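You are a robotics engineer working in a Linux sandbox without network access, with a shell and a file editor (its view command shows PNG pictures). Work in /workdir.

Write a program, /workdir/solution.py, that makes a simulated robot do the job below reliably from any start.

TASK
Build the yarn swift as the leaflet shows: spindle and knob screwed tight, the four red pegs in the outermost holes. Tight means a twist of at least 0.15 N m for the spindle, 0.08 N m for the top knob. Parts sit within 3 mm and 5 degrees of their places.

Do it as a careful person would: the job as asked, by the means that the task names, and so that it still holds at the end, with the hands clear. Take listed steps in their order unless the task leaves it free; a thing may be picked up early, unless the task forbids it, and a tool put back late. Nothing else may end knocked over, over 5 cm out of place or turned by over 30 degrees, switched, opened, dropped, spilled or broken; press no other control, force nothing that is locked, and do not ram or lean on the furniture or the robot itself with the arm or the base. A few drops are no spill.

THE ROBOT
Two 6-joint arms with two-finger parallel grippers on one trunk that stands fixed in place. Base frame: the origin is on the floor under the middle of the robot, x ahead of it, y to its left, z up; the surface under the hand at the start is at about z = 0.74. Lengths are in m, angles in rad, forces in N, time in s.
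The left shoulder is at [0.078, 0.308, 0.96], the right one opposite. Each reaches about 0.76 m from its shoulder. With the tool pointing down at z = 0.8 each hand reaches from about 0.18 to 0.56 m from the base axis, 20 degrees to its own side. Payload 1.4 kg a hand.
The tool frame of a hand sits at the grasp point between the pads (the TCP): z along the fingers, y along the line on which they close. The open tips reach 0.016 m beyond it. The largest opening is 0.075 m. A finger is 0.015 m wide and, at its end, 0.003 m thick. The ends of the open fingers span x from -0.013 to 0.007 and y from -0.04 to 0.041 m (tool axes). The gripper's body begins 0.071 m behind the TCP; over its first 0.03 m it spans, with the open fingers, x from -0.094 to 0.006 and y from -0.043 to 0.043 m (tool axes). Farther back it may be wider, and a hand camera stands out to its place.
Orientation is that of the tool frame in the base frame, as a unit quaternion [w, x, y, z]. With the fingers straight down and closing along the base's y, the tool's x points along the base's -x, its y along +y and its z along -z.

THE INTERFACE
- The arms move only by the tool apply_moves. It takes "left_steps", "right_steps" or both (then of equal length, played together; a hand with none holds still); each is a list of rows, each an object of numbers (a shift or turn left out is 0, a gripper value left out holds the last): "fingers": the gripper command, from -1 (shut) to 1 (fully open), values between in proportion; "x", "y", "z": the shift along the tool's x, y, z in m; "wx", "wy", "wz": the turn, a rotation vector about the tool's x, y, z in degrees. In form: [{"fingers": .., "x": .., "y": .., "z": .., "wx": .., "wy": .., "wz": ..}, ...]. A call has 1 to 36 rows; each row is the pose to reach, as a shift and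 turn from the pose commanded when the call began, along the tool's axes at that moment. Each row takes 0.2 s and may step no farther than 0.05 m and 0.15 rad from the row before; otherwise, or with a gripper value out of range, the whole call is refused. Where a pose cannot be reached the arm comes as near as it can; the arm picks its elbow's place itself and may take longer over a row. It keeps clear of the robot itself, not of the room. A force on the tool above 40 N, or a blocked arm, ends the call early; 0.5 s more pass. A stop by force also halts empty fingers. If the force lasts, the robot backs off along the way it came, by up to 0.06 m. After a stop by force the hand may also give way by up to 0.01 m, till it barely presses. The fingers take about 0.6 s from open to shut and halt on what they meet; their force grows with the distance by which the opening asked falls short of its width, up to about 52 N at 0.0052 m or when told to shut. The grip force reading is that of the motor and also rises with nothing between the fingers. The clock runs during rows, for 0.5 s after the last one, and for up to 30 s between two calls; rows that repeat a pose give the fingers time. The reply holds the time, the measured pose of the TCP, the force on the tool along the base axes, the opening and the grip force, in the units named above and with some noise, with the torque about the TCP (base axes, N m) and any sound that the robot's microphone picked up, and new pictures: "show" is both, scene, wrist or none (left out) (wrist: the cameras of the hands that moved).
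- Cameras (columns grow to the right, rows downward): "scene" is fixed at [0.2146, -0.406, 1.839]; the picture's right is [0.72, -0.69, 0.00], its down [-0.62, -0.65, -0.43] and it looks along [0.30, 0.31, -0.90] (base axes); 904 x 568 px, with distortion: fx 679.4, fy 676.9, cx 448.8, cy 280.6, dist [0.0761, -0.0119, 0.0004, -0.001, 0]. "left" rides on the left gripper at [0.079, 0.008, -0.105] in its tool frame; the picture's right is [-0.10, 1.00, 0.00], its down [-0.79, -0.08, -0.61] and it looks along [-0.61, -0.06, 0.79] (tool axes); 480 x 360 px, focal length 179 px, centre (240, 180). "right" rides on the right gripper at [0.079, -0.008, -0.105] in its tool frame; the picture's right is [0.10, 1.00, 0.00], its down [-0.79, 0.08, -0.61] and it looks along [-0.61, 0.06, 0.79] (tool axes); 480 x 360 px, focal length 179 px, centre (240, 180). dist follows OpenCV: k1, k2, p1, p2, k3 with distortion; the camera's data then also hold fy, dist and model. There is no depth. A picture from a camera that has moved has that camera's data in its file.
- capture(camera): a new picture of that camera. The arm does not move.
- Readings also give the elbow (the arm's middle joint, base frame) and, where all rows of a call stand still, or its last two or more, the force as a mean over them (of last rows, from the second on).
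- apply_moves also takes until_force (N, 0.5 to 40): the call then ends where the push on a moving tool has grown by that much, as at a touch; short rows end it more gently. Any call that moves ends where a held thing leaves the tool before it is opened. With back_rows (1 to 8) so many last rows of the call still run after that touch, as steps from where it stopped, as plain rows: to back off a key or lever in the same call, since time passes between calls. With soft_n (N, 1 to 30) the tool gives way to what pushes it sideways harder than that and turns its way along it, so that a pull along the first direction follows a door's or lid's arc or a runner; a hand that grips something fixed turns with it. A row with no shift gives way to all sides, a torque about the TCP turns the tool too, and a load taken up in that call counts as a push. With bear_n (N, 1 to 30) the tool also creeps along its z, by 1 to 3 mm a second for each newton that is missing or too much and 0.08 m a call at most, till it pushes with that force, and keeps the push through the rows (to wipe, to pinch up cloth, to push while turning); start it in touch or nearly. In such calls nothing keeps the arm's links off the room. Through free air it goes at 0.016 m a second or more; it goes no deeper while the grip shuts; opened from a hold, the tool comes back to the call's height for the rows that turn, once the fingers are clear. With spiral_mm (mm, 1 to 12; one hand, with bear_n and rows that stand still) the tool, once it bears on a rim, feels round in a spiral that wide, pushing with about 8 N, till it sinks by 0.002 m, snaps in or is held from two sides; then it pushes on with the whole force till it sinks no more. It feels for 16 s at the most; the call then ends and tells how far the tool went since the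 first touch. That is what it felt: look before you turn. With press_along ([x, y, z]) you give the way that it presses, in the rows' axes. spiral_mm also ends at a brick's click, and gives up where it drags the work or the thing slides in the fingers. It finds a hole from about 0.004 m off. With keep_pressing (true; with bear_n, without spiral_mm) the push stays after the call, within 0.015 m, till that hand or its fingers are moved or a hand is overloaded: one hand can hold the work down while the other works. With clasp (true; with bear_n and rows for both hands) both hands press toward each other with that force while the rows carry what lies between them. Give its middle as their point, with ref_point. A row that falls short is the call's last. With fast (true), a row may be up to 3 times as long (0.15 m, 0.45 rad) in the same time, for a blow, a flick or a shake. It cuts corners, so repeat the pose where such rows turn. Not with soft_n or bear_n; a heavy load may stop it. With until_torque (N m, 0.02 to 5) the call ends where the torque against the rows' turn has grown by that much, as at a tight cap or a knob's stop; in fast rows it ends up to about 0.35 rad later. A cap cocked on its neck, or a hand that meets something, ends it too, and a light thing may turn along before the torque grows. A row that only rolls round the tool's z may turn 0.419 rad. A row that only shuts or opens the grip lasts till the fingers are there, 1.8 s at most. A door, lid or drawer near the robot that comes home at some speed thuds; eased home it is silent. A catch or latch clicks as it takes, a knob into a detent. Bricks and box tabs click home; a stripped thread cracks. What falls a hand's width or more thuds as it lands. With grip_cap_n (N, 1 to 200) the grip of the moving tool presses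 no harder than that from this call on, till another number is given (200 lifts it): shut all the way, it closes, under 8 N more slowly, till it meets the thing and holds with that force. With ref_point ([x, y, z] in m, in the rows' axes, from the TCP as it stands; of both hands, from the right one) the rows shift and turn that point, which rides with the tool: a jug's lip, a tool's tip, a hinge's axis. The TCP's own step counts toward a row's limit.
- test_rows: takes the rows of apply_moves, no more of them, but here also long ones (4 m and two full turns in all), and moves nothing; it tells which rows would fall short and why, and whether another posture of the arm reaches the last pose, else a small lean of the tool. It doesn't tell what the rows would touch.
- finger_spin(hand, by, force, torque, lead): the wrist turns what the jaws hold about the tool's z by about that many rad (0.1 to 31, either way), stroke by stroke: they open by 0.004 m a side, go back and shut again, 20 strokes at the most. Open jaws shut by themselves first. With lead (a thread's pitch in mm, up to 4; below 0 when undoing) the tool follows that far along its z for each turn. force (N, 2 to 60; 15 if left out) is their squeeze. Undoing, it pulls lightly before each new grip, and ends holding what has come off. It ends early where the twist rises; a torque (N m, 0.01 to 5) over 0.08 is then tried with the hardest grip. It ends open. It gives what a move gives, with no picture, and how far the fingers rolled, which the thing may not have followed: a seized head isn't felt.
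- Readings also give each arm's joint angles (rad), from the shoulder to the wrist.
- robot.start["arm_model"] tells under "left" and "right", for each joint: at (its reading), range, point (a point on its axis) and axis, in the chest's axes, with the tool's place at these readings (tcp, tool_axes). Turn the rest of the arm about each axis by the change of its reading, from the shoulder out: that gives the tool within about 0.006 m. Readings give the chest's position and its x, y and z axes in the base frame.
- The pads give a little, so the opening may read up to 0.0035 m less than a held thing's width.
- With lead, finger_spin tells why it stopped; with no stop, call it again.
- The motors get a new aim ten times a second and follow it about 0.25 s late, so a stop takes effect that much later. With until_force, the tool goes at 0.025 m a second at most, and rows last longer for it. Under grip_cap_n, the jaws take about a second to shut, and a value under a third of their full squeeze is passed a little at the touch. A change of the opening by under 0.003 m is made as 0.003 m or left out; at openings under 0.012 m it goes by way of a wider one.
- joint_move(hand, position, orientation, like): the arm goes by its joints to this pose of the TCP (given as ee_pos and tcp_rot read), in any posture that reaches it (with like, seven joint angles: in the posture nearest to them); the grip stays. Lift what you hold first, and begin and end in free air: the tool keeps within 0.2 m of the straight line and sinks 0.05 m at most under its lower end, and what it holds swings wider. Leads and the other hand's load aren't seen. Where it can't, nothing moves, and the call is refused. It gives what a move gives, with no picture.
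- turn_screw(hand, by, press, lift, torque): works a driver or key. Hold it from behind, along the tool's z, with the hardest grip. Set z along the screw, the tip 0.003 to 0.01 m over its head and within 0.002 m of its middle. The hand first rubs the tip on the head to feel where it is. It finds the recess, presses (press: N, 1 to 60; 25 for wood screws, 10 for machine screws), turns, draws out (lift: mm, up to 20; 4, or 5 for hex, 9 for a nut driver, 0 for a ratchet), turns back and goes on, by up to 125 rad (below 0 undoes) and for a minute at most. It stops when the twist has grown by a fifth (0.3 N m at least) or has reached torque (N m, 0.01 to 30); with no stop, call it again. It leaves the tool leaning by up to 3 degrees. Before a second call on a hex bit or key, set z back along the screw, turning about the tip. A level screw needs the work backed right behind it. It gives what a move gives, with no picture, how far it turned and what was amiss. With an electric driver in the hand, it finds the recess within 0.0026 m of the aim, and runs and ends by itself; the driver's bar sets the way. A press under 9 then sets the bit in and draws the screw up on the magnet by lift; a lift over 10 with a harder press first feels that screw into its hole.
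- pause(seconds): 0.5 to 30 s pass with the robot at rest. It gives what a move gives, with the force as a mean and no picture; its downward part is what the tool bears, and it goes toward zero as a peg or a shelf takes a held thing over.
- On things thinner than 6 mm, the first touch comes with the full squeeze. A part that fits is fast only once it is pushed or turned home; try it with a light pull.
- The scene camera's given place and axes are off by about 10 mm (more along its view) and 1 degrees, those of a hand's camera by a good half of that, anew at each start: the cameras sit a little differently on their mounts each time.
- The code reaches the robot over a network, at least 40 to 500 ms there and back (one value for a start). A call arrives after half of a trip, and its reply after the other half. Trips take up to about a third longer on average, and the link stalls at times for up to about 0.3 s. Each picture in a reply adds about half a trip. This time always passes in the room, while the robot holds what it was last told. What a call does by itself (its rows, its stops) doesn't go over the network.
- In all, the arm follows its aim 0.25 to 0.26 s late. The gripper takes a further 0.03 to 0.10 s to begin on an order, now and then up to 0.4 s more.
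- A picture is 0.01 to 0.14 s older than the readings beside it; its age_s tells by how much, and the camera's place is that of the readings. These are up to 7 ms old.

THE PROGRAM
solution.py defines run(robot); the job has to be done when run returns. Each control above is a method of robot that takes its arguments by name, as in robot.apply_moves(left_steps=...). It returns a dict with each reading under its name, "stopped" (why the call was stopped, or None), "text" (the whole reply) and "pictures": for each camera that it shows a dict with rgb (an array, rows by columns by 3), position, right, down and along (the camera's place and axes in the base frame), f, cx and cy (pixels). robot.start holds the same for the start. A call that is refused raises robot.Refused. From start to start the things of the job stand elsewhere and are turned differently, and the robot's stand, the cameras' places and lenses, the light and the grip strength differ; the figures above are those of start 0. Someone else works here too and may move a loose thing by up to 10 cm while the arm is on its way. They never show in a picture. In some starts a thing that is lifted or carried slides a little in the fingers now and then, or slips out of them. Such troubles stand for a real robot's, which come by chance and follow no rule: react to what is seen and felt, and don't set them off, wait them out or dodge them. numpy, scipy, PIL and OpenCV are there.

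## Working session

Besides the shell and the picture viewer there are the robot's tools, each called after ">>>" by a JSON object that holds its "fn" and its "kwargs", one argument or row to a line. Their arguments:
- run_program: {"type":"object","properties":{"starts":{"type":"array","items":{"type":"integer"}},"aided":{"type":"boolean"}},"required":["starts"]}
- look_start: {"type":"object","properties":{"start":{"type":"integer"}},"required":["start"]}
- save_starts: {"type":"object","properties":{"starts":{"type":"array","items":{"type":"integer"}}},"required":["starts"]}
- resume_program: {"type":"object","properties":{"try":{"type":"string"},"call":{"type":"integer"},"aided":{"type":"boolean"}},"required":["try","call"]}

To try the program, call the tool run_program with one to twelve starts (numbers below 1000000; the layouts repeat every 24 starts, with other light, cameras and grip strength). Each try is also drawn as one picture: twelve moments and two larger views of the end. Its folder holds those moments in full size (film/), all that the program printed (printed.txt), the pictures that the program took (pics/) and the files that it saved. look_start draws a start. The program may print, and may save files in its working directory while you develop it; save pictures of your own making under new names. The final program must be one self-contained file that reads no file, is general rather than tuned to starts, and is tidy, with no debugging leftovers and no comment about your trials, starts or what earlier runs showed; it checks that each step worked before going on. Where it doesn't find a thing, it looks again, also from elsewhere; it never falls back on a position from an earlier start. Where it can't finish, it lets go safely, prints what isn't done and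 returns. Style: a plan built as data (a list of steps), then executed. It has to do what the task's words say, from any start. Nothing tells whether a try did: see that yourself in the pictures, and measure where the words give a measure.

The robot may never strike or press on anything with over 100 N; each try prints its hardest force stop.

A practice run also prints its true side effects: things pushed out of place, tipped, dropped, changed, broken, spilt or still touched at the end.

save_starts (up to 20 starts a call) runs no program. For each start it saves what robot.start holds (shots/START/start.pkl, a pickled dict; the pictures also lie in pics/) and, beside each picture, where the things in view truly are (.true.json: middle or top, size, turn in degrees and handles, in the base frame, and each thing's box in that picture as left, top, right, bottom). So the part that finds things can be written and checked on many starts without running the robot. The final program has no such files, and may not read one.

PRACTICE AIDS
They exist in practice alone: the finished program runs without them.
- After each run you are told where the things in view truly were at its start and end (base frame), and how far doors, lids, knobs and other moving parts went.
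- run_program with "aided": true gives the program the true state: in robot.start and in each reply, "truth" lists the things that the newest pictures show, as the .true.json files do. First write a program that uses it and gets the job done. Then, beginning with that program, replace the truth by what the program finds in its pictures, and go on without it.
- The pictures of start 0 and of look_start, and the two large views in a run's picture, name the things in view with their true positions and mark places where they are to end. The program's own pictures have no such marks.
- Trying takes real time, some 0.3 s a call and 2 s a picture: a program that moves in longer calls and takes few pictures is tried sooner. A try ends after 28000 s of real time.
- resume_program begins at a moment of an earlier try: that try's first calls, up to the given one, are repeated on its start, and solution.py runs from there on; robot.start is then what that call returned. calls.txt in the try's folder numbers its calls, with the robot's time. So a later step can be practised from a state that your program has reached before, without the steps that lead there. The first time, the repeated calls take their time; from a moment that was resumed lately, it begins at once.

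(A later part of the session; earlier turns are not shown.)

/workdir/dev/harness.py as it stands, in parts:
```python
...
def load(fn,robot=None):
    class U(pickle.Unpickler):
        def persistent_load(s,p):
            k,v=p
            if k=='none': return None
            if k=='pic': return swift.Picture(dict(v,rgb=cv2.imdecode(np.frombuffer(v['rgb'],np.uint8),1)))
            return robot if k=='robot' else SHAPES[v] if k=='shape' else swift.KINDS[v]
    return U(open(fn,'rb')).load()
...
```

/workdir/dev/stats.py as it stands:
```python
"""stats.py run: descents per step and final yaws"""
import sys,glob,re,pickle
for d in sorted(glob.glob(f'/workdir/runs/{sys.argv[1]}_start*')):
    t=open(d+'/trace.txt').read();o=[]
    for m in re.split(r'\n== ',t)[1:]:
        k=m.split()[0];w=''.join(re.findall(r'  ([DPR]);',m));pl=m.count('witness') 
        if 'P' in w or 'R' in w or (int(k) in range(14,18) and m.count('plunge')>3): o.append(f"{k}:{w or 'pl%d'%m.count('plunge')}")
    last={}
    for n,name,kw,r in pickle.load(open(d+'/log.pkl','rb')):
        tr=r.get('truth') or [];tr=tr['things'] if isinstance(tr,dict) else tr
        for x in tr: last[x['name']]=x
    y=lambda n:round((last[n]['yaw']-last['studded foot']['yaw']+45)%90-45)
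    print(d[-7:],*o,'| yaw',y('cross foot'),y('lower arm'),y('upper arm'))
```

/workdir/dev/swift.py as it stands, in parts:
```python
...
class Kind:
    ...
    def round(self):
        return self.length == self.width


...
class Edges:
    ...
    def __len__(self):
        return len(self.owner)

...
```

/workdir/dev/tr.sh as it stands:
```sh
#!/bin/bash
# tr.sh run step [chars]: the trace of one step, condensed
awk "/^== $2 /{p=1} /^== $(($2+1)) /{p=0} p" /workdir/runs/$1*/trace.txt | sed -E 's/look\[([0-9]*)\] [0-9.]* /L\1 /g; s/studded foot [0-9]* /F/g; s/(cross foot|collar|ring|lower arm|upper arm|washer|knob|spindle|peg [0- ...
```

>>> {"fn": "run_program", "kwargs": {
  "starts": [131,144,138,150,151,152,153,154,155,156,157,158],
  "aided": true
}}

```text
start 131: the program ran to its end; ended at 1340 s after 511 calls; force stops 0; side effects: none; picture: runs/057_start131/film.png
truly, at the start (base frame, m): studded foot middle [0.485, 0.05, 0.763], turned -90.0 degrees; cross foot middle [0.475, -0.285, 0.758], turned 0.0 degrees; wooden collar middle [0.567, -0.126, 0.768], turned 117.0 degrees; bearing ring middle [0.541, -0.212, 0.752], turned -2.0 degrees; lower arm middle [0.289, 0.175, 0.757], turned -88.0 degrees; upper arm middle [0.338, 0.05, 0.757], turned -90.0 degrees; brass washer middle [0.305, -0.22, 0.758], turned -90.0 degrees; skein peg middle [0.56, 0.375, 0.796], turned -90.0 degrees; skein peg middle [0.49, 0.375, 0.796], turned -90.0 degrees; skein peg middle [0.56, 0.32, 0.796], turned -90.0 degrees; skein peg middle [0.49, 0.32, 0.796], turned -90.0 degrees; spindle middle [0.56, 0.24, 0.788], turned -90.0 degrees; top knob middle [0.45, -0.205, 0.757], turned -90.0 degrees; tea towel middle [0.402, 0.551,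 0.76], its own corners [[0.445, 0.538, 0.741], [0.481, 0.658, 0.742], [0.404, 0.638, 0.742], [0.287, 0.494, 0.741]], 24% lying open; work board middle [0.43, 0.05, 0.752], turned -90.0 degrees
truly, at the end (base frame, m): studded foot middle [0.429, 0.115, 0.764], turned -92.0 degrees; cross foot middle [0.429, 0.115, 0.758], turned -1.0 degrees; wooden collar middle [0.429, 0.115, 0.788], turned 137.0 degrees; lower arm middle [0.429, 0.115, 0.825], turned -90.0 degrees; upper arm middle [0.429, 0.115, 0.825], turned 1.0 degrees; skein peg middle [0.429, 0.306, 0.868], turned -103.0 degrees; skein peg middle [0.239, 0.113, 0.868], turned -152.0 degrees; skein peg middle [0.619, 0.117, 0.868], turned -111.0 degrees; skein peg middle [0.429, -0.075, 0.868], turned -140.0 degrees; top knob middle [0.429, 0.115, 0.848], turned -66.0 degrees; tea towel middle [0.402, 0.551, 0.76], its own corners [[0.445, 0.538, 0.741], [0.481, 0.658, 0.742], [0.404, 0.638, 0.742], [0.287, 0.494, 0.741]], 24% lying open
!! 4 @149 the collar is not where it was in fit>bring>take>reach>sight>expect [([509, -153, 768], 118.0, 0)]
DONE
0@10/44s 1@29/93s 2@48/128s 3@147/325s 4@177/381s 5@213/463s 6@228/494s 7@255/554s 8@264/571s 9@280/602s 10@295/679s 11@316/720s 12@408/1134s 13@417/1167s 14@433/1220s 15@456/1291s 16@479/1352s 17@498/1409s 18@498/1409s 19@508/1426s

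start 144: the program ran to its end; ended at 1103 s after 499 calls; force stops 0; side effects: none; picture: runs/057_start144/film.png
truly, at the start (base frame, m): studded foot middle [0.495, -0.001, 0.763], turned -89.0 degrees; cross foot middle [0.493, -0.336, 0.758], turned 1.0 degrees; wooden collar middle [0.575, -0.199, 0.768], turned -89.0 degrees; bearing ring middle [0.549, -0.259, 0.752], turned 30.0 degrees; lower arm middle [0.288, -0.006, 0.757], turned -89.0 degrees; upper arm middle [0.348, -0.005, 0.757], turned -89.0 degrees; brass washer middle [0.322, -0.276, 0.758], turned -89.0 degrees; skein peg middle [0.562, 0.326, 0.796], turned -89.0 degrees; skein peg middle [0.492, 0.324, 0.796], turned -89.0 degrees; skein peg middle [0.563, 0.271, 0.796], turned -89.0 degrees; skein peg middle [0.493, 0.269, 0.796], turned -89.0 degrees; spindle middle [0.565, 0.191, 0.788], turned -89.0 degrees; top knob middle [0.466, -0.257, 0.757], turned -89.0 degrees; tea towel middle [0.402, 0.501, 0.76], its own corners [[0.445, 0.488, 0.741], [0.481, 0.608, 0.742], [0.404, 0.588, 0.742], [0.287, 0.444, 0.741]], 24% lying open; work board middle [0.44, -0.003, 0.752], turned -89.0 degrees; swift leaflet middle [0.745, -0.34, 0.873], turned -90.0 degrees
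truly, at the end (base frame, m): studded foot middle [0.403, 0.118, 0.764], turned -90.0 degrees; cross foot middle [0.403, 0.117, 0.758], turned 1.0 degrees; wooden collar middle [0.403, 0.117, 0.788], turned -70.0 degrees; lower arm middle [0.403, 0.118, 0.825], turned -88.0 degrees; upper arm middle [0.403, 0.117, 0.825], turned 2.0 degrees; skein peg middle [0.397, 0.308, 0.868], turned -89.0 degrees; skein peg middle [0.213, 0.11, 0.868], turned -137.0 degrees; skein peg middle [0.592, 0.124, 0.868], turned -107.0 degrees; skein peg middle [0.408, -0.072, 0.868], turned -138.0 degrees; top knob middle [0.403, 0.118, 0.848], turned -54.0 degrees; tea towel middle [0.402, 0.501, 0.76], its own corners [[0.445, 0.488, 0.741], [0.481, 0.608, 0.742], [0.404, 0.588, 0.742], [0.287, 0.444, 0.741]], 24% lying open
!! 9 @270 the washer is not where it was in fit>bring>place>seated>sight>expect [([403, 35, 839], -51.0, 15)]
DONE
0@14/57s 1@29/85s 2@48/117s 3@168/331s 4@193/366s 5@210/394s 6@226/430s 7@247/481s 8@257/503s 9@276/535s 10@287/588s 11@309/621s 12@401/879s 13@409/905s 14@428/953s 15@445/1008s 16@465/1076s 17@486/1143s 18@486/1143s 19@496/1163s

start 138: the program ran to its end; ended at 1169 s after 486 calls; force stops 0; side effects: none; picture: runs/057_start138/film.png
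truly, at the start (base frame, m): studded foot middle [0.442, 0.006, 0.763], turned -90.0 degrees; cross foot middle [0.433, -0.329, 0.758], turned 0.0 degrees; wooden collar middle [0.51, -0.18, 0.768], turned 151.0 degrees; bearing ring middle [0.508, -0.259, 0.752], turned -90.0 degrees; lower arm middle [0.235, 0.005, 0.757], turned -90.0 degrees; upper arm middle [0.295, 0.005, 0.757], turned -90.0 degrees; brass washer middle [0.263, -0.265, 0.758], turned -90.0 degrees; skein peg middle [0.516, 0.331, 0.796], turned -90.0 degrees; skein peg middle [0.446, 0.331, 0.796], turned -90.0 degrees; skein peg middle [0.516, 0.276, 0.796], turned -90.0 degrees; skein peg middle [0.446, 0.276, 0.796], turned -90.0 degrees; spindle middle [0.516, 0.196, 0.788], turned -90.0 degrees; top knob middle [0.408, -0.249, 0.757], turned -90.0 degrees; work board middle [0.387, 0.005, 0.752], turned -90.0 degrees; swift leaflet middle [0.69, -0.333, 0.873], turned -88.0 degrees
truly, at the end (base frame, m): studded foot middle [0.401, 0.122, 0.764], turned -92.0 degrees; cross foot middle [0.401, 0.122, 0.758], turned -2.0 degrees; wooden collar middle [0.401, 0.122, 0.788], turned 173.0 degrees; lower arm middle [0.401, 0.122, 0.825], turned -92.0 degrees; upper arm middle [0.401, 0.122, 0.825], turned -3.0 degrees; skein peg middle [0.406, 0.312, 0.868], turned -93.0 degrees; skein peg middle [0.211, 0.133, 0.868], turned -144.0 degrees; skein peg middle [0.59, 0.111, 0.868], turned -114.0 degrees; skein peg middle [0.395, -0.068, 0.868], turned -132.0 degrees; top knob middle [0.401, 0.122, 0.848], turned -55.0 degrees; tea towel middle [0.352, 0.501, 0.76], its own corners [[0.395, 0.488, 0.741], [0.431, 0.608, 0.742], [0.354, 0.588, 0.742], [0.237, 0.444, 0.741]], 24% lying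 open; orange t-shirt middle [0.646, 0.508, 0.773], its own corners (two of the hem, then the upper outer ends) [[0.689, 0.493, 0.741], [0.635, 0.488, 0.741], [0.547, 0.489, 0.741], [0.691, 0.56, 0.741]], the middle of its top edge [0.616, 0.51, 0.797], 19% lying open
DONE
0@10/39s 1@28/77s 2@51/120s 3@148/313s 4@170/347s 5@194/400s 6@209/431s 7@230/477s 8@238/496s 9@251/521s 10@263/581s 11@282/614s 12@373/872s 13@382/904s 14@398/956s 15@415/1023s 16@437/1103s 17@456/1165s 18@473/1216s 19@483/1235s

start 150: the program ran to its end; ended at 1162 s after 497 calls; force stops 0; side effects: none; picture: runs/057_start150/film.png
truly, at the start (base frame, m): studded foot middle [0.494, 0.16, 0.763], turned -92.0 degrees; cross foot middle [0.407, -0.198, 0.758], turned -11.0 degrees; wooden collar middle [0.576, -0.023, 0.768], turned -33.0 degrees; bearing ring middle [0.549, -0.108, 0.752], turned -92.0 degrees; lower arm middle [0.287, 0.167, 0.757], turned -92.0 degrees; upper arm middle [0.347, 0.165, 0.757], turned -92.0 degrees; brass washer middle [0.304, -0.104, 0.758], turned -92.0 degrees; skein peg middle [0.58, 0.482, 0.796], turned -92.0 degrees; skein peg middle [0.51, 0.484, 0.796], turned -92.0 degrees; skein peg middle [0.578, 0.427, 0.796], turned -92.0 degrees; skein peg middle [0.508, 0.429, 0.796], turned -92.0 degrees; spindle middle [0.575, 0.347, 0.788], turned -92.0 degrees; top knob middle [0.45, -0.094, 0.757], turned -92.0 degrees; tea towel middle [0.402, 0.651, 0.76], its own corners [[0.445, 0.638, 0.741], [0.481, 0.758, 0.742], [0.404, 0.738, 0.742], [0.287, 0.594, 0.741]], 24% lying open; work board middle [0.439, 0.161, 0.752], turned -92.0 degrees
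truly, at the end (base frame, m): studded foot middle [0.401, 0.117, 0.764], turned -102.0 degrees; cross foot middle [0.402, 0.116, 0.758], turned -12.0 degrees; wooden collar middle [0.402, 0.117, 0.788], turned -32.0 degrees; lower arm middle [0.401, 0.117, 0.825], turned -102.0 degrees; upper arm middle [0.401, 0.117, 0.825], turned -14.0 degrees; skein peg middle [0.44, 0.304, 0.868], turned -122.0 degrees; skein peg middle [0.217, 0.162, 0.868], turned -172.0 degrees; skein peg middle [0.586, 0.073, 0.868], turned -143.0 degrees; skein peg middle [0.363, -0.069, 0.868], turned -161.0 degrees; top knob middle [0.401, 0.117, 0.848], turned 177.0 degrees; tea towel middle [0.402, 0.651, 0.76], its own corners [[0.445, 0.638, 0.741], [0.481, 0.758, 0.742], [0.404, 0.738, 0.742], [0.287, 0.594, 0.741]], 24% lying open; work board middle [0.439, 0.162, 0.752], turned -92.0 degrees
!! 9 @240 the washer is not where it was in fit>bring>place>seated>sight>expect [([397, 116, 839], -63.0, 14)]
DONE
0@11/33s 1@25/61s 2@46/99s 3@139/301s 4@159/328s 5@175/352s 6@190/378s 7@219/481s 8@228/504s 9@245/531s 10@256/589s 11@281/634s 12@375/904s 13@383/930s 14@403/986s 15@424/1061s 16@447/1140s 17@467/1204s 18@484/1258s 19@494/1276s

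start 151: the program ran to its end; ended at 1162 s after 499 calls; force stops 0; side effects: none; picture: runs/057_start151/film.png
truly, at the start (base frame, m): studded foot middle [0.483, 0.013, 0.763], turned -90.0 degrees; cross foot middle [0.357, -0.342, 0.758], turned 0.0 degrees; wooden collar middle [0.563, -0.164, 0.768], turned -68.0 degrees; bearing ring middle [0.546, -0.253, 0.752], turned -90.0 degrees; lower arm middle [0.284, 0.076, 0.757], turned -87.0 degrees; upper arm middle [0.336, 0.014, 0.757], turned -90.0 degrees; brass washer middle [0.301, -0.256, 0.758], turned -90.0 degrees; skein peg middle [0.56, 0.337, 0.796], turned -90.0 degrees; skein peg middle [0.49, 0.338, 0.796], turned -90.0 degrees; skein peg middle [0.56, 0.282, 0.796], turned -90.0 degrees; skein peg middle [0.49, 0.283, 0.796], turned -90.0 degrees; spindle middle [0.559, 0.202, 0.788], turned -90.0 degrees; top knob middle [0.446, -0.242, 0.757], turned -90.0 degrees; tea towel middle [0.402, 0.501, 0.76], its own corners [[0.445, 0.488, 0.741], [0.481, 0.608, 0.742], [0.404, 0.588, 0.742], [0.287, 0.444, 0.741]], 24% lying open; work board middle [0.428, 0.013, 0.752], turned -90.0 degrees
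truly, at the end (base frame, m): studded foot middle [0.403, 0.131, 0.764], turned -92.0 degrees; cross foot middle [0.403, 0.13, 0.758], turned -2.0 degrees; wooden collar middle [0.403, 0.131, 0.788], turned -50.0 degrees; lower arm middle [0.403, 0.13, 0.825], turned -91.0 degrees; upper arm middle [0.403, 0.13, 0.825], turned -1.0 degrees; skein peg middle [0.406, 0.321, 0.868], turned -91.0 degrees; skein peg middle [0.592, 0.126, 0.868], turned -112.0 degrees; skein peg middle [0.4, -0.059, 0.868], turned -141.0 degrees; top knob middle [0.403, 0.131, 0.848], turned -57.0 degrees; tea towel middle [0.402, 0.501, 0.76], its own corners [[0.445, 0.488, 0.741], [0.481, 0.608, 0.742], [0.404, 0.588, 0.742], [0.287, 0.444, 0.741]], 24% lying open
!! 9 @257 the washer is not where it was in fit>bring>place>seated>sight>expect [([403, 49, 839], -60.0, 14)]
DONE
0@19/72s 1@44/123s 2@64/153s 3@157/324s 4@180/367s 5@199/405s 6@219/441s 7@236/476s 8@244/495s 9@263/523s 10@274/576s 11@301/632s 12@394/916s 13@402/946s 14@420/1006s 15@442/1078s 16@464/1147s 17@486/1214s 18@486/1214s 19@496/1229s

start 152: the program ran to its end; ended at 1204 s after 532 calls; force stops 0; side effects: none; picture: runs/057_start152/film.png
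truly, at the start (base frame, m): studded foot middle [0.485, 0.0, 0.763], turned -90.0 degrees; cross foot middle [0.475, -0.335, 0.758], turned 0.0 degrees; wooden collar middle [0.555, -0.152, 0.768], turned -46.0 degrees; bearing ring middle [0.55, -0.265, 0.752], turned -90.0 degrees; lower arm middle [0.278, 0.0, 0.757], turned -90.0 degrees; upper arm middle [0.338, 0.0, 0.757], turned -90.0 degrees; brass washer middle [0.305, -0.27, 0.758], turned -90.0 degrees; skein peg middle [0.56, 0.325, 0.796], turned -90.0 degrees; skein peg middle [0.49, 0.325, 0.796], turned -90.0 degrees; skein peg middle [0.56, 0.27, 0.796], turned -90.0 degrees; skein peg middle [0.49, 0.27, 0.796], turned -90.0 degrees; spindle middle [0.56, 0.19, 0.788], turned -90.0 degrees; top knob middle [0.45, -0.255, 0.757], turned -90.0 degrees; tea towel middle [0.402, 0.501, 0.76], its own corners [[0.445, 0.488, 0.741], [0.481, 0.608, 0.742], [0.404, 0.588, 0.742], [0.287, 0.444, 0.741]], 24% lying open; work board middle [0.43, 0.0, 0.752], turned -90.0 degrees; swift leaflet middle [0.737, -0.325, 0.873], turned -90.0 degrees
truly, at the end (base frame, m): studded foot middle [0.42, 0.116, 0.764], turned -98.0 degrees; cross foot middle [0.42, 0.116, 0.758], turned -7.0 degrees; wooden collar middle [0.42, 0.116, 0.788], turned -33.0 degrees; lower arm middle [0.42, 0.116, 0.825], turned -99.0 degrees; upper arm middle [0.42, 0.116, 0.825], turned 170.0 degrees; skein peg middle [0.448, 0.304, 0.868], turned -99.0 degrees; skein peg middle [0.233, 0.148, 0.868], turned -149.0 degrees; skein peg middle [0.608, 0.084, 0.868], turned -109.0 degrees; skein peg middle [0.392, -0.072, 0.868], turned -138.0 degrees; top knob middle [0.42, 0.116, 0.848], turned -67.0 degrees; tea towel middle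 [0.402, 0.501, 0.76], its own corners [[0.445, 0.488, 0.741], [0.481, 0.608, 0.742], [0.404, 0.588, 0.742], [0.287, 0.444, 0.741]], 24% lying open
DONE
0@10/50s 1@26/83s 2@47/118s 3@148/308s 4@185/381s 5@204/415s 6@223/444s 7@254/519s 8@262/534s 9@275/556s 10@287/614s 11@306/646s 12@401/925s 13@410/966s 14@428/1033s 15@450/1104s 16@471/1168s 17@502/1249s 18@519/1294s 19@529/1309s

start 153: the program ran to its end; ended at 1326 s after 524 calls; force stops 0; side effects: none; picture: runs/057_start153/film.png
truly, at the start (base frame, m): studded foot middle [0.485, 0.0, 0.763], turned -90.0 degrees; cross foot middle [0.475, -0.335, 0.758], turned 0.0 degrees; wooden collar middle [0.576, -0.112, 0.768], turned 89.0 degrees; bearing ring middle [0.472, -0.403, 0.744], turned 140.0 degrees; lower arm middle [0.278, 0.0, 0.757], turned -90.0 degrees; upper arm middle [0.338, 0.0, 0.757], turned -90.0 degrees; brass washer middle [0.305, -0.27, 0.758], turned -90.0 degrees; skein peg middle [0.56, 0.325, 0.796], turned -90.0 degrees; skein peg middle [0.49, 0.325, 0.796], turned -90.0 degrees; skein peg middle [0.56, 0.27, 0.796], turned -90.0 degrees; skein peg middle [0.49, 0.27, 0.796], turned -90.0 degrees; spindle middle [0.56, 0.19, 0.788], turned -90.0 degrees; top knob middle [0.45, -0.255, 0.757], turned -90.0 degrees; tea towel middle [0.402, 0.501, 0.76], its own corners [[0.445, 0.488, 0.741], [0.481, 0.608, 0.742], [0.404, 0.588, 0.742], [0.287, 0.444, 0.741]], 24% lying open; work board middle [0.43, 0.0, 0.752], turned -90.0 degrees
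truly, at the end (base frame, m): studded foot middle [0.418, 0.118, 0.764], turned -102.0 degrees; cross foot middle [0.418, 0.118, 0.758], turned -11.0 degrees; wooden collar middle [0.418, 0.118, 0.788], turned 108.0 degrees; lower arm middle [0.418, 0.119, 0.825], turned -101.0 degrees; upper arm middle [0.418, 0.119, 0.825], turned 167.0 degrees; brass washer middle [0.417, 0.118, 0.836], turned -92.0 degrees; skein peg middle [0.453, 0.306, 0.868], turned -101.0 degrees; skein peg middle [0.603, 0.077, 0.868], turned -122.0 degrees; skein peg middle [0.381, -0.068, 0.868], turned -151.0 degrees; top knob middle [0.418, 0.118, 0.848], turned -62.0 degrees; tea towel middle [0.402, 0.501, 0.76], its own corners [[0.445, 0.488, 0.741], [0.481, 0.608, 0.742], [0.404, 0.588, 0.742], [0.287, 0.444, 0.741]], 24% lying open
!! 11 @303 the knob does not sit right in crown>fit>bring>place [([421, 34, 854], -61.0, 0)]
DONE
0@19/74s 1@33/99s 2@52/133s 3@158/323s 4@180/361s 5@199/401s 6@214/432s 7@240/498s 8@249/518s 9@264/544s 10@276/599s 11@327/693s 12@417/1012s 13@425/1048s 14@441/1100s 15@458/1157s 16@476/1206s 17@494/1261s 18@511/1311s 19@521/1329s

start 154: the program ran to its end; ended at 1143 s after 500 calls; force stops 0; side effects: none; picture: runs/057_start154/film.png
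truly, at the start (base frame, m): studded foot middle [0.491, 0.0, 0.763], turned -90.0 degrees; cross foot middle [0.481, -0.335, 0.758], turned 0.0 degrees; wooden collar middle [0.577, -0.099, 0.768], turned -174.0 degrees; bearing ring middle [0.44, -0.422, 0.744], turned -174.0 degrees; lower arm middle [0.284, 0.001, 0.757], turned -90.0 degrees; upper arm middle [0.344, 0.001, 0.757], turned -90.0 degrees; brass washer middle [0.311, -0.269, 0.758], turned -90.0 degrees; skein peg middle [0.567, 0.325, 0.796], turned -90.0 degrees; skein peg middle [0.497, 0.325, 0.796], turned -90.0 degrees; skein peg middle [0.567, 0.27, 0.796], turned -90.0 degrees; skein peg middle [0.497, 0.27, 0.796], turned -90.0 degrees; spindle middle [0.567, 0.19, 0.788], turned -90.0 degrees; top knob middle [0.456, -0.255, 0.757], turned -90.0 degrees; tea towel middle [0.402, 0.501, 0.76], its own corners [[0.445, 0.488, 0.741], [0.481, 0.608, 0.742], [0.404, 0.588, 0.742], [0.287, 0.444, 0.741]], 24% lying open; work board middle [0.436, 0.0, 0.752], turned -90.0 degrees; swift leaflet middle [0.738, -0.312, 0.873], turned -93.0 degrees
truly, at the end (base frame, m): studded foot middle [0.417, 0.119, 0.764], turned -97.0 degrees; cross foot middle [0.417, 0.12, 0.758], turned -6.0 degrees; wooden collar middle [0.417, 0.12, 0.788], turned -161.0 degrees; lower arm middle [0.417, 0.12, 0.825], turned -96.0 degrees; upper arm middle [0.417, 0.12, 0.825], turned 172.0 degrees; skein peg middle [0.436, 0.309, 0.868], turned -96.0 degrees; skein peg middle [0.229, 0.146, 0.868], turned -146.0 degrees; skein peg middle [0.605, 0.094, 0.868], turned -138.0 degrees; skein peg middle [0.398, -0.069, 0.868], turned -137.0 degrees; top knob middle [0.417, 0.119, 0.848], turned -57.0 degrees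; tea towel middle [0.402, 0.501, 0.76], its own corners [[0.445, 0.488, 0.741], [0.481, 0.608, 0.742], [0.404, 0.588, 0.742], [0.287, 0.444, 0.741]], 24% lying open
DONE
0@10/43s 1@34/91s 2@56/127s 3@163/318s 4@184/346s 5@199/371s 6@214/404s 7@242/476s 8@251/496s 9@264/528s 10@276/585s 11@296/626s 12@390/880s 13@398/907s 14@415/952s 15@434/1021s 16@453/1085s 17@470/1140s 18@487/1188s 19@497/1207s

start 155: the program ran to its end; ended at 1263 s after 492 calls; force stops 0; side effects: none; picture: runs/057_start155/film.png
truly, at the start (base frame, m): studded foot middle [0.485, 0.05, 0.763], turned -90.0 degrees; cross foot middle [0.475, -0.285, 0.758], turned 0.0 degrees; wooden collar middle [0.567, -0.126, 0.768], turned 117.0 degrees; bearing ring middle [0.541, -0.212, 0.752], turned -2.0 degrees; lower arm middle [0.289, 0.175, 0.757], turned -88.0 degrees; upper arm middle [0.338, 0.05, 0.757], turned -90.0 degrees; brass washer middle [0.305, -0.22, 0.758], turned -90.0 degrees; skein peg middle [0.56, 0.375, 0.796], turned -90.0 degrees; skein peg middle [0.49, 0.375, 0.796], turned -90.0 degrees; skein peg middle [0.56, 0.32, 0.796], turned -90.0 degrees; skein peg middle [0.49, 0.32, 0.796], turned -90.0 degrees; spindle middle [0.56, 0.24, 0.788], turned -90.0 degrees; top knob middle [0.45, -0.205, 0.757], turned -90.0 degrees; tea towel middle [0.402, 0.551, 0.76], its own corners [[0.445, 0.538, 0.741], [0.481, 0.658, 0.742], [0.404, 0.638, 0.742], [0.287, 0.494, 0.741]], 24% lying open; work board middle [0.43, 0.05, 0.752], turned -90.0 degrees; swift leaflet middle [0.727, -0.283, 0.873], turned -90.0 degrees
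truly, at the end (base frame, m): studded foot middle [0.429, 0.116, 0.764], turned -95.0 degrees; cross foot middle [0.43, 0.115, 0.758], turned -5.0 degrees; wooden collar middle [0.43, 0.116, 0.788], turned 132.0 degrees; lower arm middle [0.429, 0.117, 0.825], turned -94.0 degrees; upper arm middle [0.429, 0.117, 0.825], turned -6.0 degrees; skein peg middle [0.441, 0.306, 0.868], turned -104.0 degrees; skein peg middle [0.24, 0.135, 0.868], turned -156.0 degrees; skein peg middle [0.618, 0.098, 0.868], turned -116.0 degrees; skein peg middle [0.417, -0.07, 0.868], turned -143.0 degrees; top knob middle [0.429, 0.116, 0.848], turned -64.0 degrees; tea towel middle [0.402, 0.551, 0.76], its own corners [[0.445, 0.538, 0.741], [0.481, 0.658, 0.742], [0.404, 0.638, 0.742], [0.287, 0.494, 0.741]], 24% lying open
!! 9 @247 the washer does not sit right in fit>bring>place [([428, 83, 839], -83.0, 15)]
!! 19 @477 the peg 1 is not where it was in inspect>sight>expect [([441, 306, 868], -104.0, 0), ([240, 135, 868], -156.0, 0), ([618, 98, 868], -116.0, 0), ([417, -70, 868], -143.0, 4)]
DONE
0@11/38s 1@26/73s 2@50/120s 3@143/332s 4@167/369s 5@182/399s 6@206/457s 7@226/501s 8@234/521s 9@252/555s 10@263/612s 11@283/646s 12@374/955s 13@382/984s 14@403/1059s 15@422/1131s 16@438/1188s 17@458/1255s 18@475/1311s 19@489/1336s

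start 156: the program ran to its end; ended at 1127 s after 499 calls; force stops 0; side effects: none; picture: runs/057_start156/film.png
truly, at the start (base frame, m): studded foot middle [0.435, 0.05, 0.763], turned -90.0 degrees; cross foot middle [0.36, -0.28, 0.758], turned -3.0 degrees; wooden collar middle [0.539, -0.093, 0.768], turned -89.0 degrees; bearing ring middle [0.38, -0.388, 0.744], turned -175.0 degrees; lower arm middle [0.228, 0.05, 0.757], turned -90.0 degrees; upper arm middle [0.288, 0.05, 0.757], turned -90.0 degrees; brass washer middle [0.255, -0.22, 0.758], turned -90.0 degrees; skein peg middle [0.51, 0.375, 0.796], turned -90.0 degrees; skein peg middle [0.44, 0.375, 0.796], turned -90.0 degrees; skein peg middle [0.51, 0.32, 0.796], turned -90.0 degrees; skein peg middle [0.44, 0.32, 0.796], turned -90.0 degrees; spindle middle [0.51, 0.24, 0.788], turned -90.0 degrees; top knob middle [0.4, -0.205, 0.757], turned -90.0 degrees; work board middle [0.38, 0.05, 0.752], turned -90.0 degrees
truly, at the end (base frame, m): studded foot middle [0.394, 0.119, 0.764], turned -92.0 degrees; cross foot middle [0.394, 0.119, 0.758], turned -2.0 degrees; wooden collar middle [0.394, 0.119, 0.788], turned -62.0 degrees; lower arm middle [0.394, 0.12, 0.825], turned -92.0 degrees; upper arm middle [0.394, 0.12, 0.825], turned -3.0 degrees; skein peg middle [0.4, 0.31, 0.868], turned -103.0 degrees; skein peg middle [0.205, 0.131, 0.868], turned 179.0 degrees; skein peg middle [0.584, 0.108, 0.868], turned -113.0 degrees; skein peg middle [0.389, -0.07, 0.868], turned -142.0 degrees; top knob middle [0.394, 0.119, 0.848], turned -59.0 degrees; tea towel middle [0.352, 0.551, 0.76], its own corners [[0.395, 0.538, 0.741], [0.431, 0.658, 0.742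], [0.354, 0.638, 0.742], [0.237, 0.494, 0.741]], 24% lying open; orange t-shirt middle [0.646, 0.558, 0.773], its own corners (two of the hem, then the upper outer ends) [[0.689, 0.543, 0.741], [0.635, 0.538, 0.741], [0.547, 0.539, 0.741], [0.691, 0.61, 0.741]], the middle of its top edge [0.616, 0.56, 0.797], 19% lying open
DONE
0@10/33s 1@33/81s 2@56/121s 3@150/311s 4@171/341s 5@195/384s 6@216/428s 7@239/478s 8@247/493s 9@260/521s 10@271/578s 11@294/616s 12@386/858s 13@394/880s 14@415/935s 15@433/999s 16@450/1066s 17@469/1132s 18@486/1186s 19@496/1204s

start 157: the program ran to its end; ended at 1175 s after 501 calls; force stops 0; side effects: none; picture: runs/057_start157/film.png
truly, at the start (base frame, m): studded foot middle [0.489, 0.056, 0.763], turned -90.0 degrees; cross foot middle [0.427, -0.303, 0.758], turned 17.0 degrees; wooden collar middle [0.563, -0.145, 0.768], turned -90.0 degrees; bearing ring middle [0.553, -0.21, 0.752], turned -90.0 degrees; lower arm middle [0.282, 0.057, 0.757], turned -90.0 degrees; upper arm middle [0.342, 0.057, 0.757], turned -90.0 degrees; brass washer middle [0.308, -0.213, 0.758], turned -90.0 degrees; skein peg middle [0.566, 0.38, 0.796], turned -90.0 degrees; skein peg middle [0.496, 0.381, 0.796], turned -90.0 degrees; skein peg middle [0.566, 0.325, 0.796], turned -90.0 degrees; skein peg middle [0.496, 0.326, 0.796], turned -90.0 degrees; spindle middle [0.565, 0.245, 0.788], turned -90.0 degrees; top knob middle [0.453, -0.199, 0.757], turned -90.0 degrees; tea towel middle [0.402, 0.551, 0.76], its own corners [[0.445, 0.538, 0.741], [0.481, 0.658, 0.742], [0.404, 0.638, 0.742], [0.287, 0.494, 0.741]], 24% lying open
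truly, at the end (base frame, m): studded foot middle [0.417, 0.13, 0.764], turned -92.0 degrees; cross foot middle [0.417, 0.13, 0.758], turned -1.0 degrees; wooden collar middle [0.417, 0.13, 0.788], turned -70.0 degrees; lower arm middle [0.417, 0.13, 0.825], turned -90.0 degrees; upper arm middle [0.417, 0.13, 0.825], turned -2.0 degrees; skein peg middle [0.417, 0.32, 0.868], turned -100.0 degrees; skein peg middle [0.227, 0.137, 0.868], turned -152.0 degrees; skein peg middle [0.607, 0.124, 0.868], turned -112.0 degrees; skein peg middle [0.416, -0.06, 0.868], turned -139.0 degrees; top knob middle [0.417, 0.13, 0.848], turned -53.0 degrees; tea towel middle [0.402, 0.551, 0.76], its own corners [[0.445, 0.538, 0.741], [0.481, 0.658, 0.742], [0.404, 0.638, 0.742], [0.287, 0.494, 0.741]], 24% lying open
DONE
0@11/53s 1@32/107s 2@50/138s 3@145/323s 4@187/418s 5@211/465s 6@227/495s 7@251/548s 8@259/563s 9@273/586s 10@285/643s 11@304/674s 12@395/978s 13@403/1008s 14@420/1070s 15@437/1134s 16@461/1201s 17@479/1255s 18@488/1283s 19@498/1300s

start 158: the program ran to its end; ended at 1216 s after 482 calls; force stops 0; side effects: none; picture: runs/057_start158/film.png
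truly, at the start (base frame, m): studded foot middle [0.435, 0.16, 0.763], turned -90.0 degrees; cross foot middle [0.424, -0.175, 0.758], turned 0.0 degrees; wooden collar middle [0.501, -0.017, 0.768], turned 33.0 degrees; bearing ring middle [0.347, -0.257, 0.744], turned 179.0 degrees; lower arm middle [0.228, 0.161, 0.757], turned -90.0 degrees; upper arm middle [0.288, 0.161, 0.757], turned -90.0 degrees; brass washer middle [0.254, -0.109, 0.758], turned -90.0 degrees; skein peg middle [0.512, 0.485, 0.796], turned -90.0 degrees; skein peg middle [0.442, 0.485, 0.796], turned -90.0 degrees; skein peg middle [0.511, 0.43, 0.796], turned -90.0 degrees; skein peg middle [0.441, 0.43, 0.796], turned -90.0 degrees; spindle middle [0.511, 0.35, 0.788], turned -90.0 degrees; top knob middle [0.399, -0.095, 0.757], turned -90.0 degrees; work board middle [0.38, 0.16, 0.752], turned -90.0 degrees; swift leaflet middle [0.688, -0.136, 0.873], turned -88.0 degrees
truly, at the end (base frame, m): studded foot middle [0.396, 0.121, 0.764], turned -91.0 degrees; cross foot middle [0.396, 0.121, 0.758], turned 0.0 degrees; wooden collar middle [0.396, 0.122, 0.788], turned 42.0 degrees; lower arm middle [0.396, 0.121, 0.825], turned -90.0 degrees; upper arm middle [0.396, 0.121, 0.825], turned 0.0 degrees; skein peg middle [0.397, 0.311, 0.868], turned -110.0 degrees; skein peg middle [0.206, 0.12, 0.868], turned -168.0 degrees; skein peg middle [0.586, 0.122, 0.868], turned -129.0 degrees; skein peg middle [0.394, -0.069, 0.868], turned -160.0 degrees; top knob middle [0.396, 0.121, 0.848], turned -72.0 degrees; tea towel middle [0.352, 0.651, 0.76], its own corners [[0.395, 0.638, 0.741], [0.431, 0.758, 0.742], [0.354, 0.738, 0.742], [0.237, 0.594, 0.741]], 24% lying open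; work board middle [0.38, 0.161, 0.752], turned -90.0 degrees
!! 5 @192 the ring does not sit right in fit>bring>place [([430, 163, 812], -141.0, 0)]
DONE
0@11/48s 1@33/104s 2@55/143s 3@151/336s 4@174/383s 5@197/433s 6@215/465s 7@233/508s 8@241/523s 9@255/546s 10@266/604s 11@292/660s 12@383/971s 13@399/1047s 14@415/1107s 15@432/1165s 16@451/1224s 17@469/1280s 18@469/1280s 19@479/1297s
```

```bash
cd /workdir; cat > dev/tilts.py <<'P'
"""tilts.py run: last true tilts and offsets of the parts"""
import sys,glob,pickle,numpy as np
for d in sorted(glob.glob(f'/workdir/runs/{sys.argv[1]}_start*')):
    last={};pegs={}
    for n,name,kw,r in pickle.load(open(d+'/log.pkl','rb')):
        tr=r.get('truth') or [];tr=tr['things'] if isinstance(tr,dict) else tr
        for x in tr:
            last[x['name']]=x
        if [x for x in tr if x['name']=='skein peg' and x['centre'][2]>.86].__len__()>=3: pegs=[x for x in tr if x['name']=='skein peg']
    c=np.array(last['studded foot']['centre'][:2])
    print(d[-8:],'pegs',[(x['tilt'],round(np.hypot(*(x['centre'][:2]-c))*1e3)) for x in pegs],{k[-6:]:(round(v['centre'][2]*1e3),v['tilt']) for k,v in last.items() if k in('brass washer','top knob','lower arm','upper arm','cross foot','bearing ring','wooden collar')})
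P
python3 dev/tilts.py 057; python3 dev/stats.py 057
```

```text
start131 pegs [(0, 191), (0, 190), (0, 190), (0, 190)] {'s foot': (758, 0), 'collar': (788, 0), 'g ring': (812, 0), 'er arm': (825, 0), 'washer': (836, 0), 'p knob': (848, 0)}
start138 pegs [(0, 190), (0, 190), (0, 189), (0, 190)] {'s foot': (758, 0), 'collar': (788, 0), 'g ring': (812, 0), 'er arm': (825, 0), 'washer': (836, 0), 'p knob': (848, 0)}
start144 pegs [(0, 190), (0, 190), (0, 189), (0, 190)] {'s foot': (758, 0), 'collar': (788, 0), 'g ring': (812, 0), 'er arm': (825, 0), 'washer': (836, 0), 'p knob': (848, 0)}
start150 pegs [(0, 191), (0, 189), (0, 190), (0, 190)] {'s foot': (758, 0), 'collar': (788, 0), 'g ring': (812, 0), 'er arm': (825, 0), 'washer': (836, 0), 'p knob': (848, 0)}
start151 pegs [(0, 190), (0, 190), (0, 189), (0, 190)] {'s foot': (758, 0), 'collar': (788, 0), 'g ring': (812, 0), 'er arm': (825, 0), 'washer': (836, 0), 'p knob': (848, 0)}
start152 pegs [(0, 190), (0, 190), (0, 191), (0, 190)] {'s foot': (758, 0), 'collar': (788, 0), 'g ring': (812, 0), 'er arm': (825, 0), 'washer': (836, 0), 'p knob': (848, 0)}
start153 pegs [(0, 191), (0, 191), (0, 189), (0, 190)] {'s foot': (758, 0), 'collar': (788, 0), 'g ring': (812, 0), 'er arm': (825, 0), 'washer': (836, 0), 'p knob': (848, 0)}
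start154 pegs [(0, 191), (0, 190), (0, 190), (0, 189)] {'s foot': (758, 0), 'collar': (788, 0), 'g ring': (812, 0), 'er arm': (825, 0), 'washer': (836, 0), 'p knob': (848, 0)}
start155 pegs [(0, 190), (0, 190), (0, 190), (4, 186)] {'s foot': (758, 0), 'collar': (788, 0), 'g ring': (812, 0), 'er arm': (825, 0), 'washer': (836, 0), 'p knob': (848, 0)}
start156 pegs [(0, 191), (0, 189), (0, 190), (0, 189)] {'s foot': (758, 0), 'collar': (788, 0), 'g ring': (812, 0), 'er arm': (825, 0), 'washer': (836, 0), 'p knob': (848, 0)}
start157 pegs [(0, 190), (0, 190), (0, 190), (0, 190)] {'s foot': (758, 0), 'collar': (788, 0), 'g ring': (812, 0), 'er arm': (825, 0), 'washer': (836, 0), 'p knob': (848, 0)}
start158 pegs [(0, 190), (0, 190), (0, 190), (0, 190)] {'s foot': (758, 0), 'collar': (788, 0), 'g ring': (812, 0), 'er arm': (825, 0), 'washer': (836, 0), 'p knob': (848, 0)}
tart131 1:DDPPRD 5:DDPPRDPPRPPRPPDDDDDD 7:DDDDDPPRPDPPD | yaw 1 2 3
tart138 1:DDDPD 2:DDP 4:DDDDDPDDDD 5:DDDPPRPDDD 7:DDDDPDD | yaw 0 0 -1
tart144 4:DDDDDDPDDDDD 7:DDDDPPD | yaw 1 2 2
tart150 2:DDP 7:DDDDPPRPPRPD | yaw 0 0 -2
tart151 1:DDDPPRDDDD 2:DP 4:DDDDDPDDDD 5:DDDPDDD 6:DDDPPDD 11:DDPPRPP 17:pl4 | yaw 0 1 1
tart152 4:DDDDDDDDPPRPPRPDDDDDDD 6:DDPPDD 7:DDPPDPDPPRPDPDD 17:pl4 | yaw 1 -1 -2
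tart153 5:DDDPDDD 7:DDDPDPDPPDP 11:DDPPR | yaw 1 1 -1
tart154 1:DDPPDDPPRD 7:DDDPPRPDPPRPD | yaw 1 1 -1
tart155 2:DPP 6:DDPPRPPDDD 7:DDDDDPD | yaw 0 1 -1
tart156 1:DDPPDDPD 5:DDPPRPPDDDD 6:DDDPPDDD 7:DDDDPDPPD | yaw 0 0 -1
tart157 1:DDDPPRD 4:DDDDDPDDPPRPDDDDPPRPDDP 5:DDDPPRPDDD 7:DDDDPPRDPD | yaw 1 2 0
tart158 1:DDDPPRDD 2:DDP 4:DDDDDPPDDDD 6:DDDPDD 7:DDDDPD 16:pl4 | yaw 1 1 1
```

```bash
cd /workdir; dev/tr.sh 057_start144 9 1800; dev/tr.sh 057_start144 10 900; echo; dev/tr.sh 057_start153 11 3000; echo; dev/tr.sh 057_start158 5 1800; echo; dev/tr.sh 057_start155 19 1200
```

```text
== 9 put the washer on @257 t=503 carry right 0.88 False; L259 60:1.00 L260 63:1.00 L261 66:0.77 L263 47:0.87 [0,1,0]t3/4 L264 F0.77 46:0.72 [2,1,-1]t4/5 L265 F0.75 46:0.78 [2,2,0]t5/0 D; L267 F0.75 46:0.80 [2,1,0]t4/0 5.5(-0.6,0.2); L270 F0.70 57:0.32!! 9 @270 the washer is not where it was in fit>bring>place>seated>sight>expect [([403,35,839],-51.0,15)]== 9 put the washer on @270 t=527 look[275] 0.84 found washer studded foot [-34.4,38.1,86.7]; L276 F0.69 63:0.92 left [-1.8,1.2,0.2,-71.4,69.1,2.5] 63 0.92; truth [([403,35,839],-51.0,15)] foot [([405,36,764],-90.0,0)] studd [1,0,-1] washe [3,1,-3]

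== 10 see that the washer lies flat @276 t=535 L277 F0.76 65:0.83 left [-1.4,1.2,1.8,-15.3,-3.3,-0.0] 65 0.83; L280 F0.79 56:0.89 left [-0.7,0.7,-1.2,-36.8,-52.8,-1.0] 56 0.89; L284 F0.80 24:0.71 left [0.3,0.3,0.2,-88.3,30.4,1.3] 24 0.71; L287 F0.76 27:0.96 left [0.5,0.0,-0.6,-30.1,78.5,1.2] 27 0.96; truth [([406,36,836],-52.0,0)] foot [([405,36,764],-90.0,0)] studd [1,0,-1] washe [0,0,-1]


== 11 set the knob on the spindle @276 t=599 carry right 0.9 False; L278 62:0.81 L279 78:0.71 L280 92:0.52 L283 61:0.79 [1,0,0]t0/1 L284 F0.79 60:0.88 [1,1,-1]t0/1 G9.4; G8.6; L288 F0.85 60:0.68 [0,1,0]t1/0 gauged [-1.2,6.2,9.3,0.2,-5.9,0.0]; L290 F0.79 60:0.62 [1,1,-1]t2/0 L291 F0.81 60:0.67 [0,0,-1]t1/0 L292 F0.83 60:0.82 [1,1,0]t1/1 L293 F0.80 60:0.82 [0,1,-1]t2/1 D; 9.3(-0.6,-0.3); D; L296 F0.84 60:0.87 [1,1,-1]t1/0 9.5(0.2,-0.2); P; 9.7(-0.4,0.3); P; 9.5(0.6,-0.9); R; L300 F0.83 60:0.72 [1,2,-1]t0/0 5.6(1.0,1.8); L303 F0.77 72:0.74 left [2.8,1.0,3.9,14.4,-6.4,0.0] 72 0.74;!! 11 @303 the knob does not sit right in crown>fit>bring>place [([421,34,854],-61.0,0)]== 11 set the knob on the spindle @303 t=655 STRAYED knob; L308 F0.74 51:0.75 left [1.1,-4.2,-0.5,-7.6,4.7,0.0] 51 0.75; carry left 0.8 False; L309 62:0.84 L310 72:0.83 L311 83:0.75 L314 70:0.56 [3,-3,1]t1/10 STRAYED studded foot STRAYED knob; L315 F0.79 60:0.95 [0,-2,0]t8/8 G10.3; G9.4; L319 F0.82 66:0.83 [0,-1,1]t1/0 gauged [4.6,2.6,10.1,-2.5,-2.7,-0.0]; L321 F0.83 66:0.79 [0,-2,0]t1/0 L322 F0.84 66:0.82 [0,-2,0]t1/0 D; L324 F0.82 66:0.85 [0,-2,0]t0/1 4.8(0.8,-1.0); L327 F0.76 75:0.72 left [0.7,-2.0,4.8,-10.2,-35.4,-0.2] 75 0.72; truth [([415,38,854],-60.0,0)] foot [([415,38,764],-100.0,0)] studd [-1,0,-1] knob [-1,0,-2]


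== 5 put the bearing ring on @174 t=383 carry right 2.22 False; L176 105:0.90 L177 105:0.94 L178 102:0.95 L180 84:0.71 [0,-1,0]t1/1 L181 F0.84 85:0.75 [0,2,0]t0/1 L182 F0.95 85:0.75 [0,2,0]t1/0 D; 29.5(0.5,0.9); D; 21.9(0.8,1.0); D; 15.5(0.9,1.2); D; 8.7(1.2,1.2); D; 2.5(0.9,1.5); D; L189 F0.95 60:0.78 [0,1,0]t1/1 0.1(1.0,1.9); L192 F0.86 88:0.65 left [-0.2,-0.6,2.5,24.6,-53.2,0.7] 88 0.65;!! 5 @192 the ring does not sit right in fit>bring>place [([430,163,812],-141.0,0)]== 5 put the bearing ring on @192 t=426 L197 F0.92 76:0.99 left [0.1,0.3,1.2,0.2,-7.4,0.0] 76 0.99; truth [([430,163,812],-141.0,0)] foot [([430,162,764],-90.0,0)] studd [-1,1,-1] ring [-1,0,0]


== 19 look the swift over @475 t=1311 L477 39:0.08!! 19 @477 the peg 1 is not where it was in inspect>sight>expect [([441,306,868],-104.0,0),([240,135,868],-156.0,0),([618,98,868],-116.0,0),([417,-70,868],-143.0,4)]== 19 look the swift over @477 t=1318 look[480] 0.94 found peg 1 lower arm [-13.5,-123.0,75.1]; L481 72:0.96 L482 85:0.87 L483 58:0.97 L484 28:0.93 L486 54:0.96 L487 0:0.00 L488 45:0.96 L489 81:0.94 truth [([429,117,825],-94.0,0)] foot [([429,116,764],-95.0,0)] studd [0,0,-1] lower [0,-1,0]DONE0@11/38s 1@26/73s 2@50/120s 3@143/332s 4@167/369s 5@182/399s 6@206/457s 7@226/501s 8@234/521s 9@252/555s 10@263/612s 11@283/646s 12@374/955s 13@382/984s 14@403/1059s 15@422/1131s 16@438/1188s 17@458/1255s 18@475/1311s 19@489/1336s
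```

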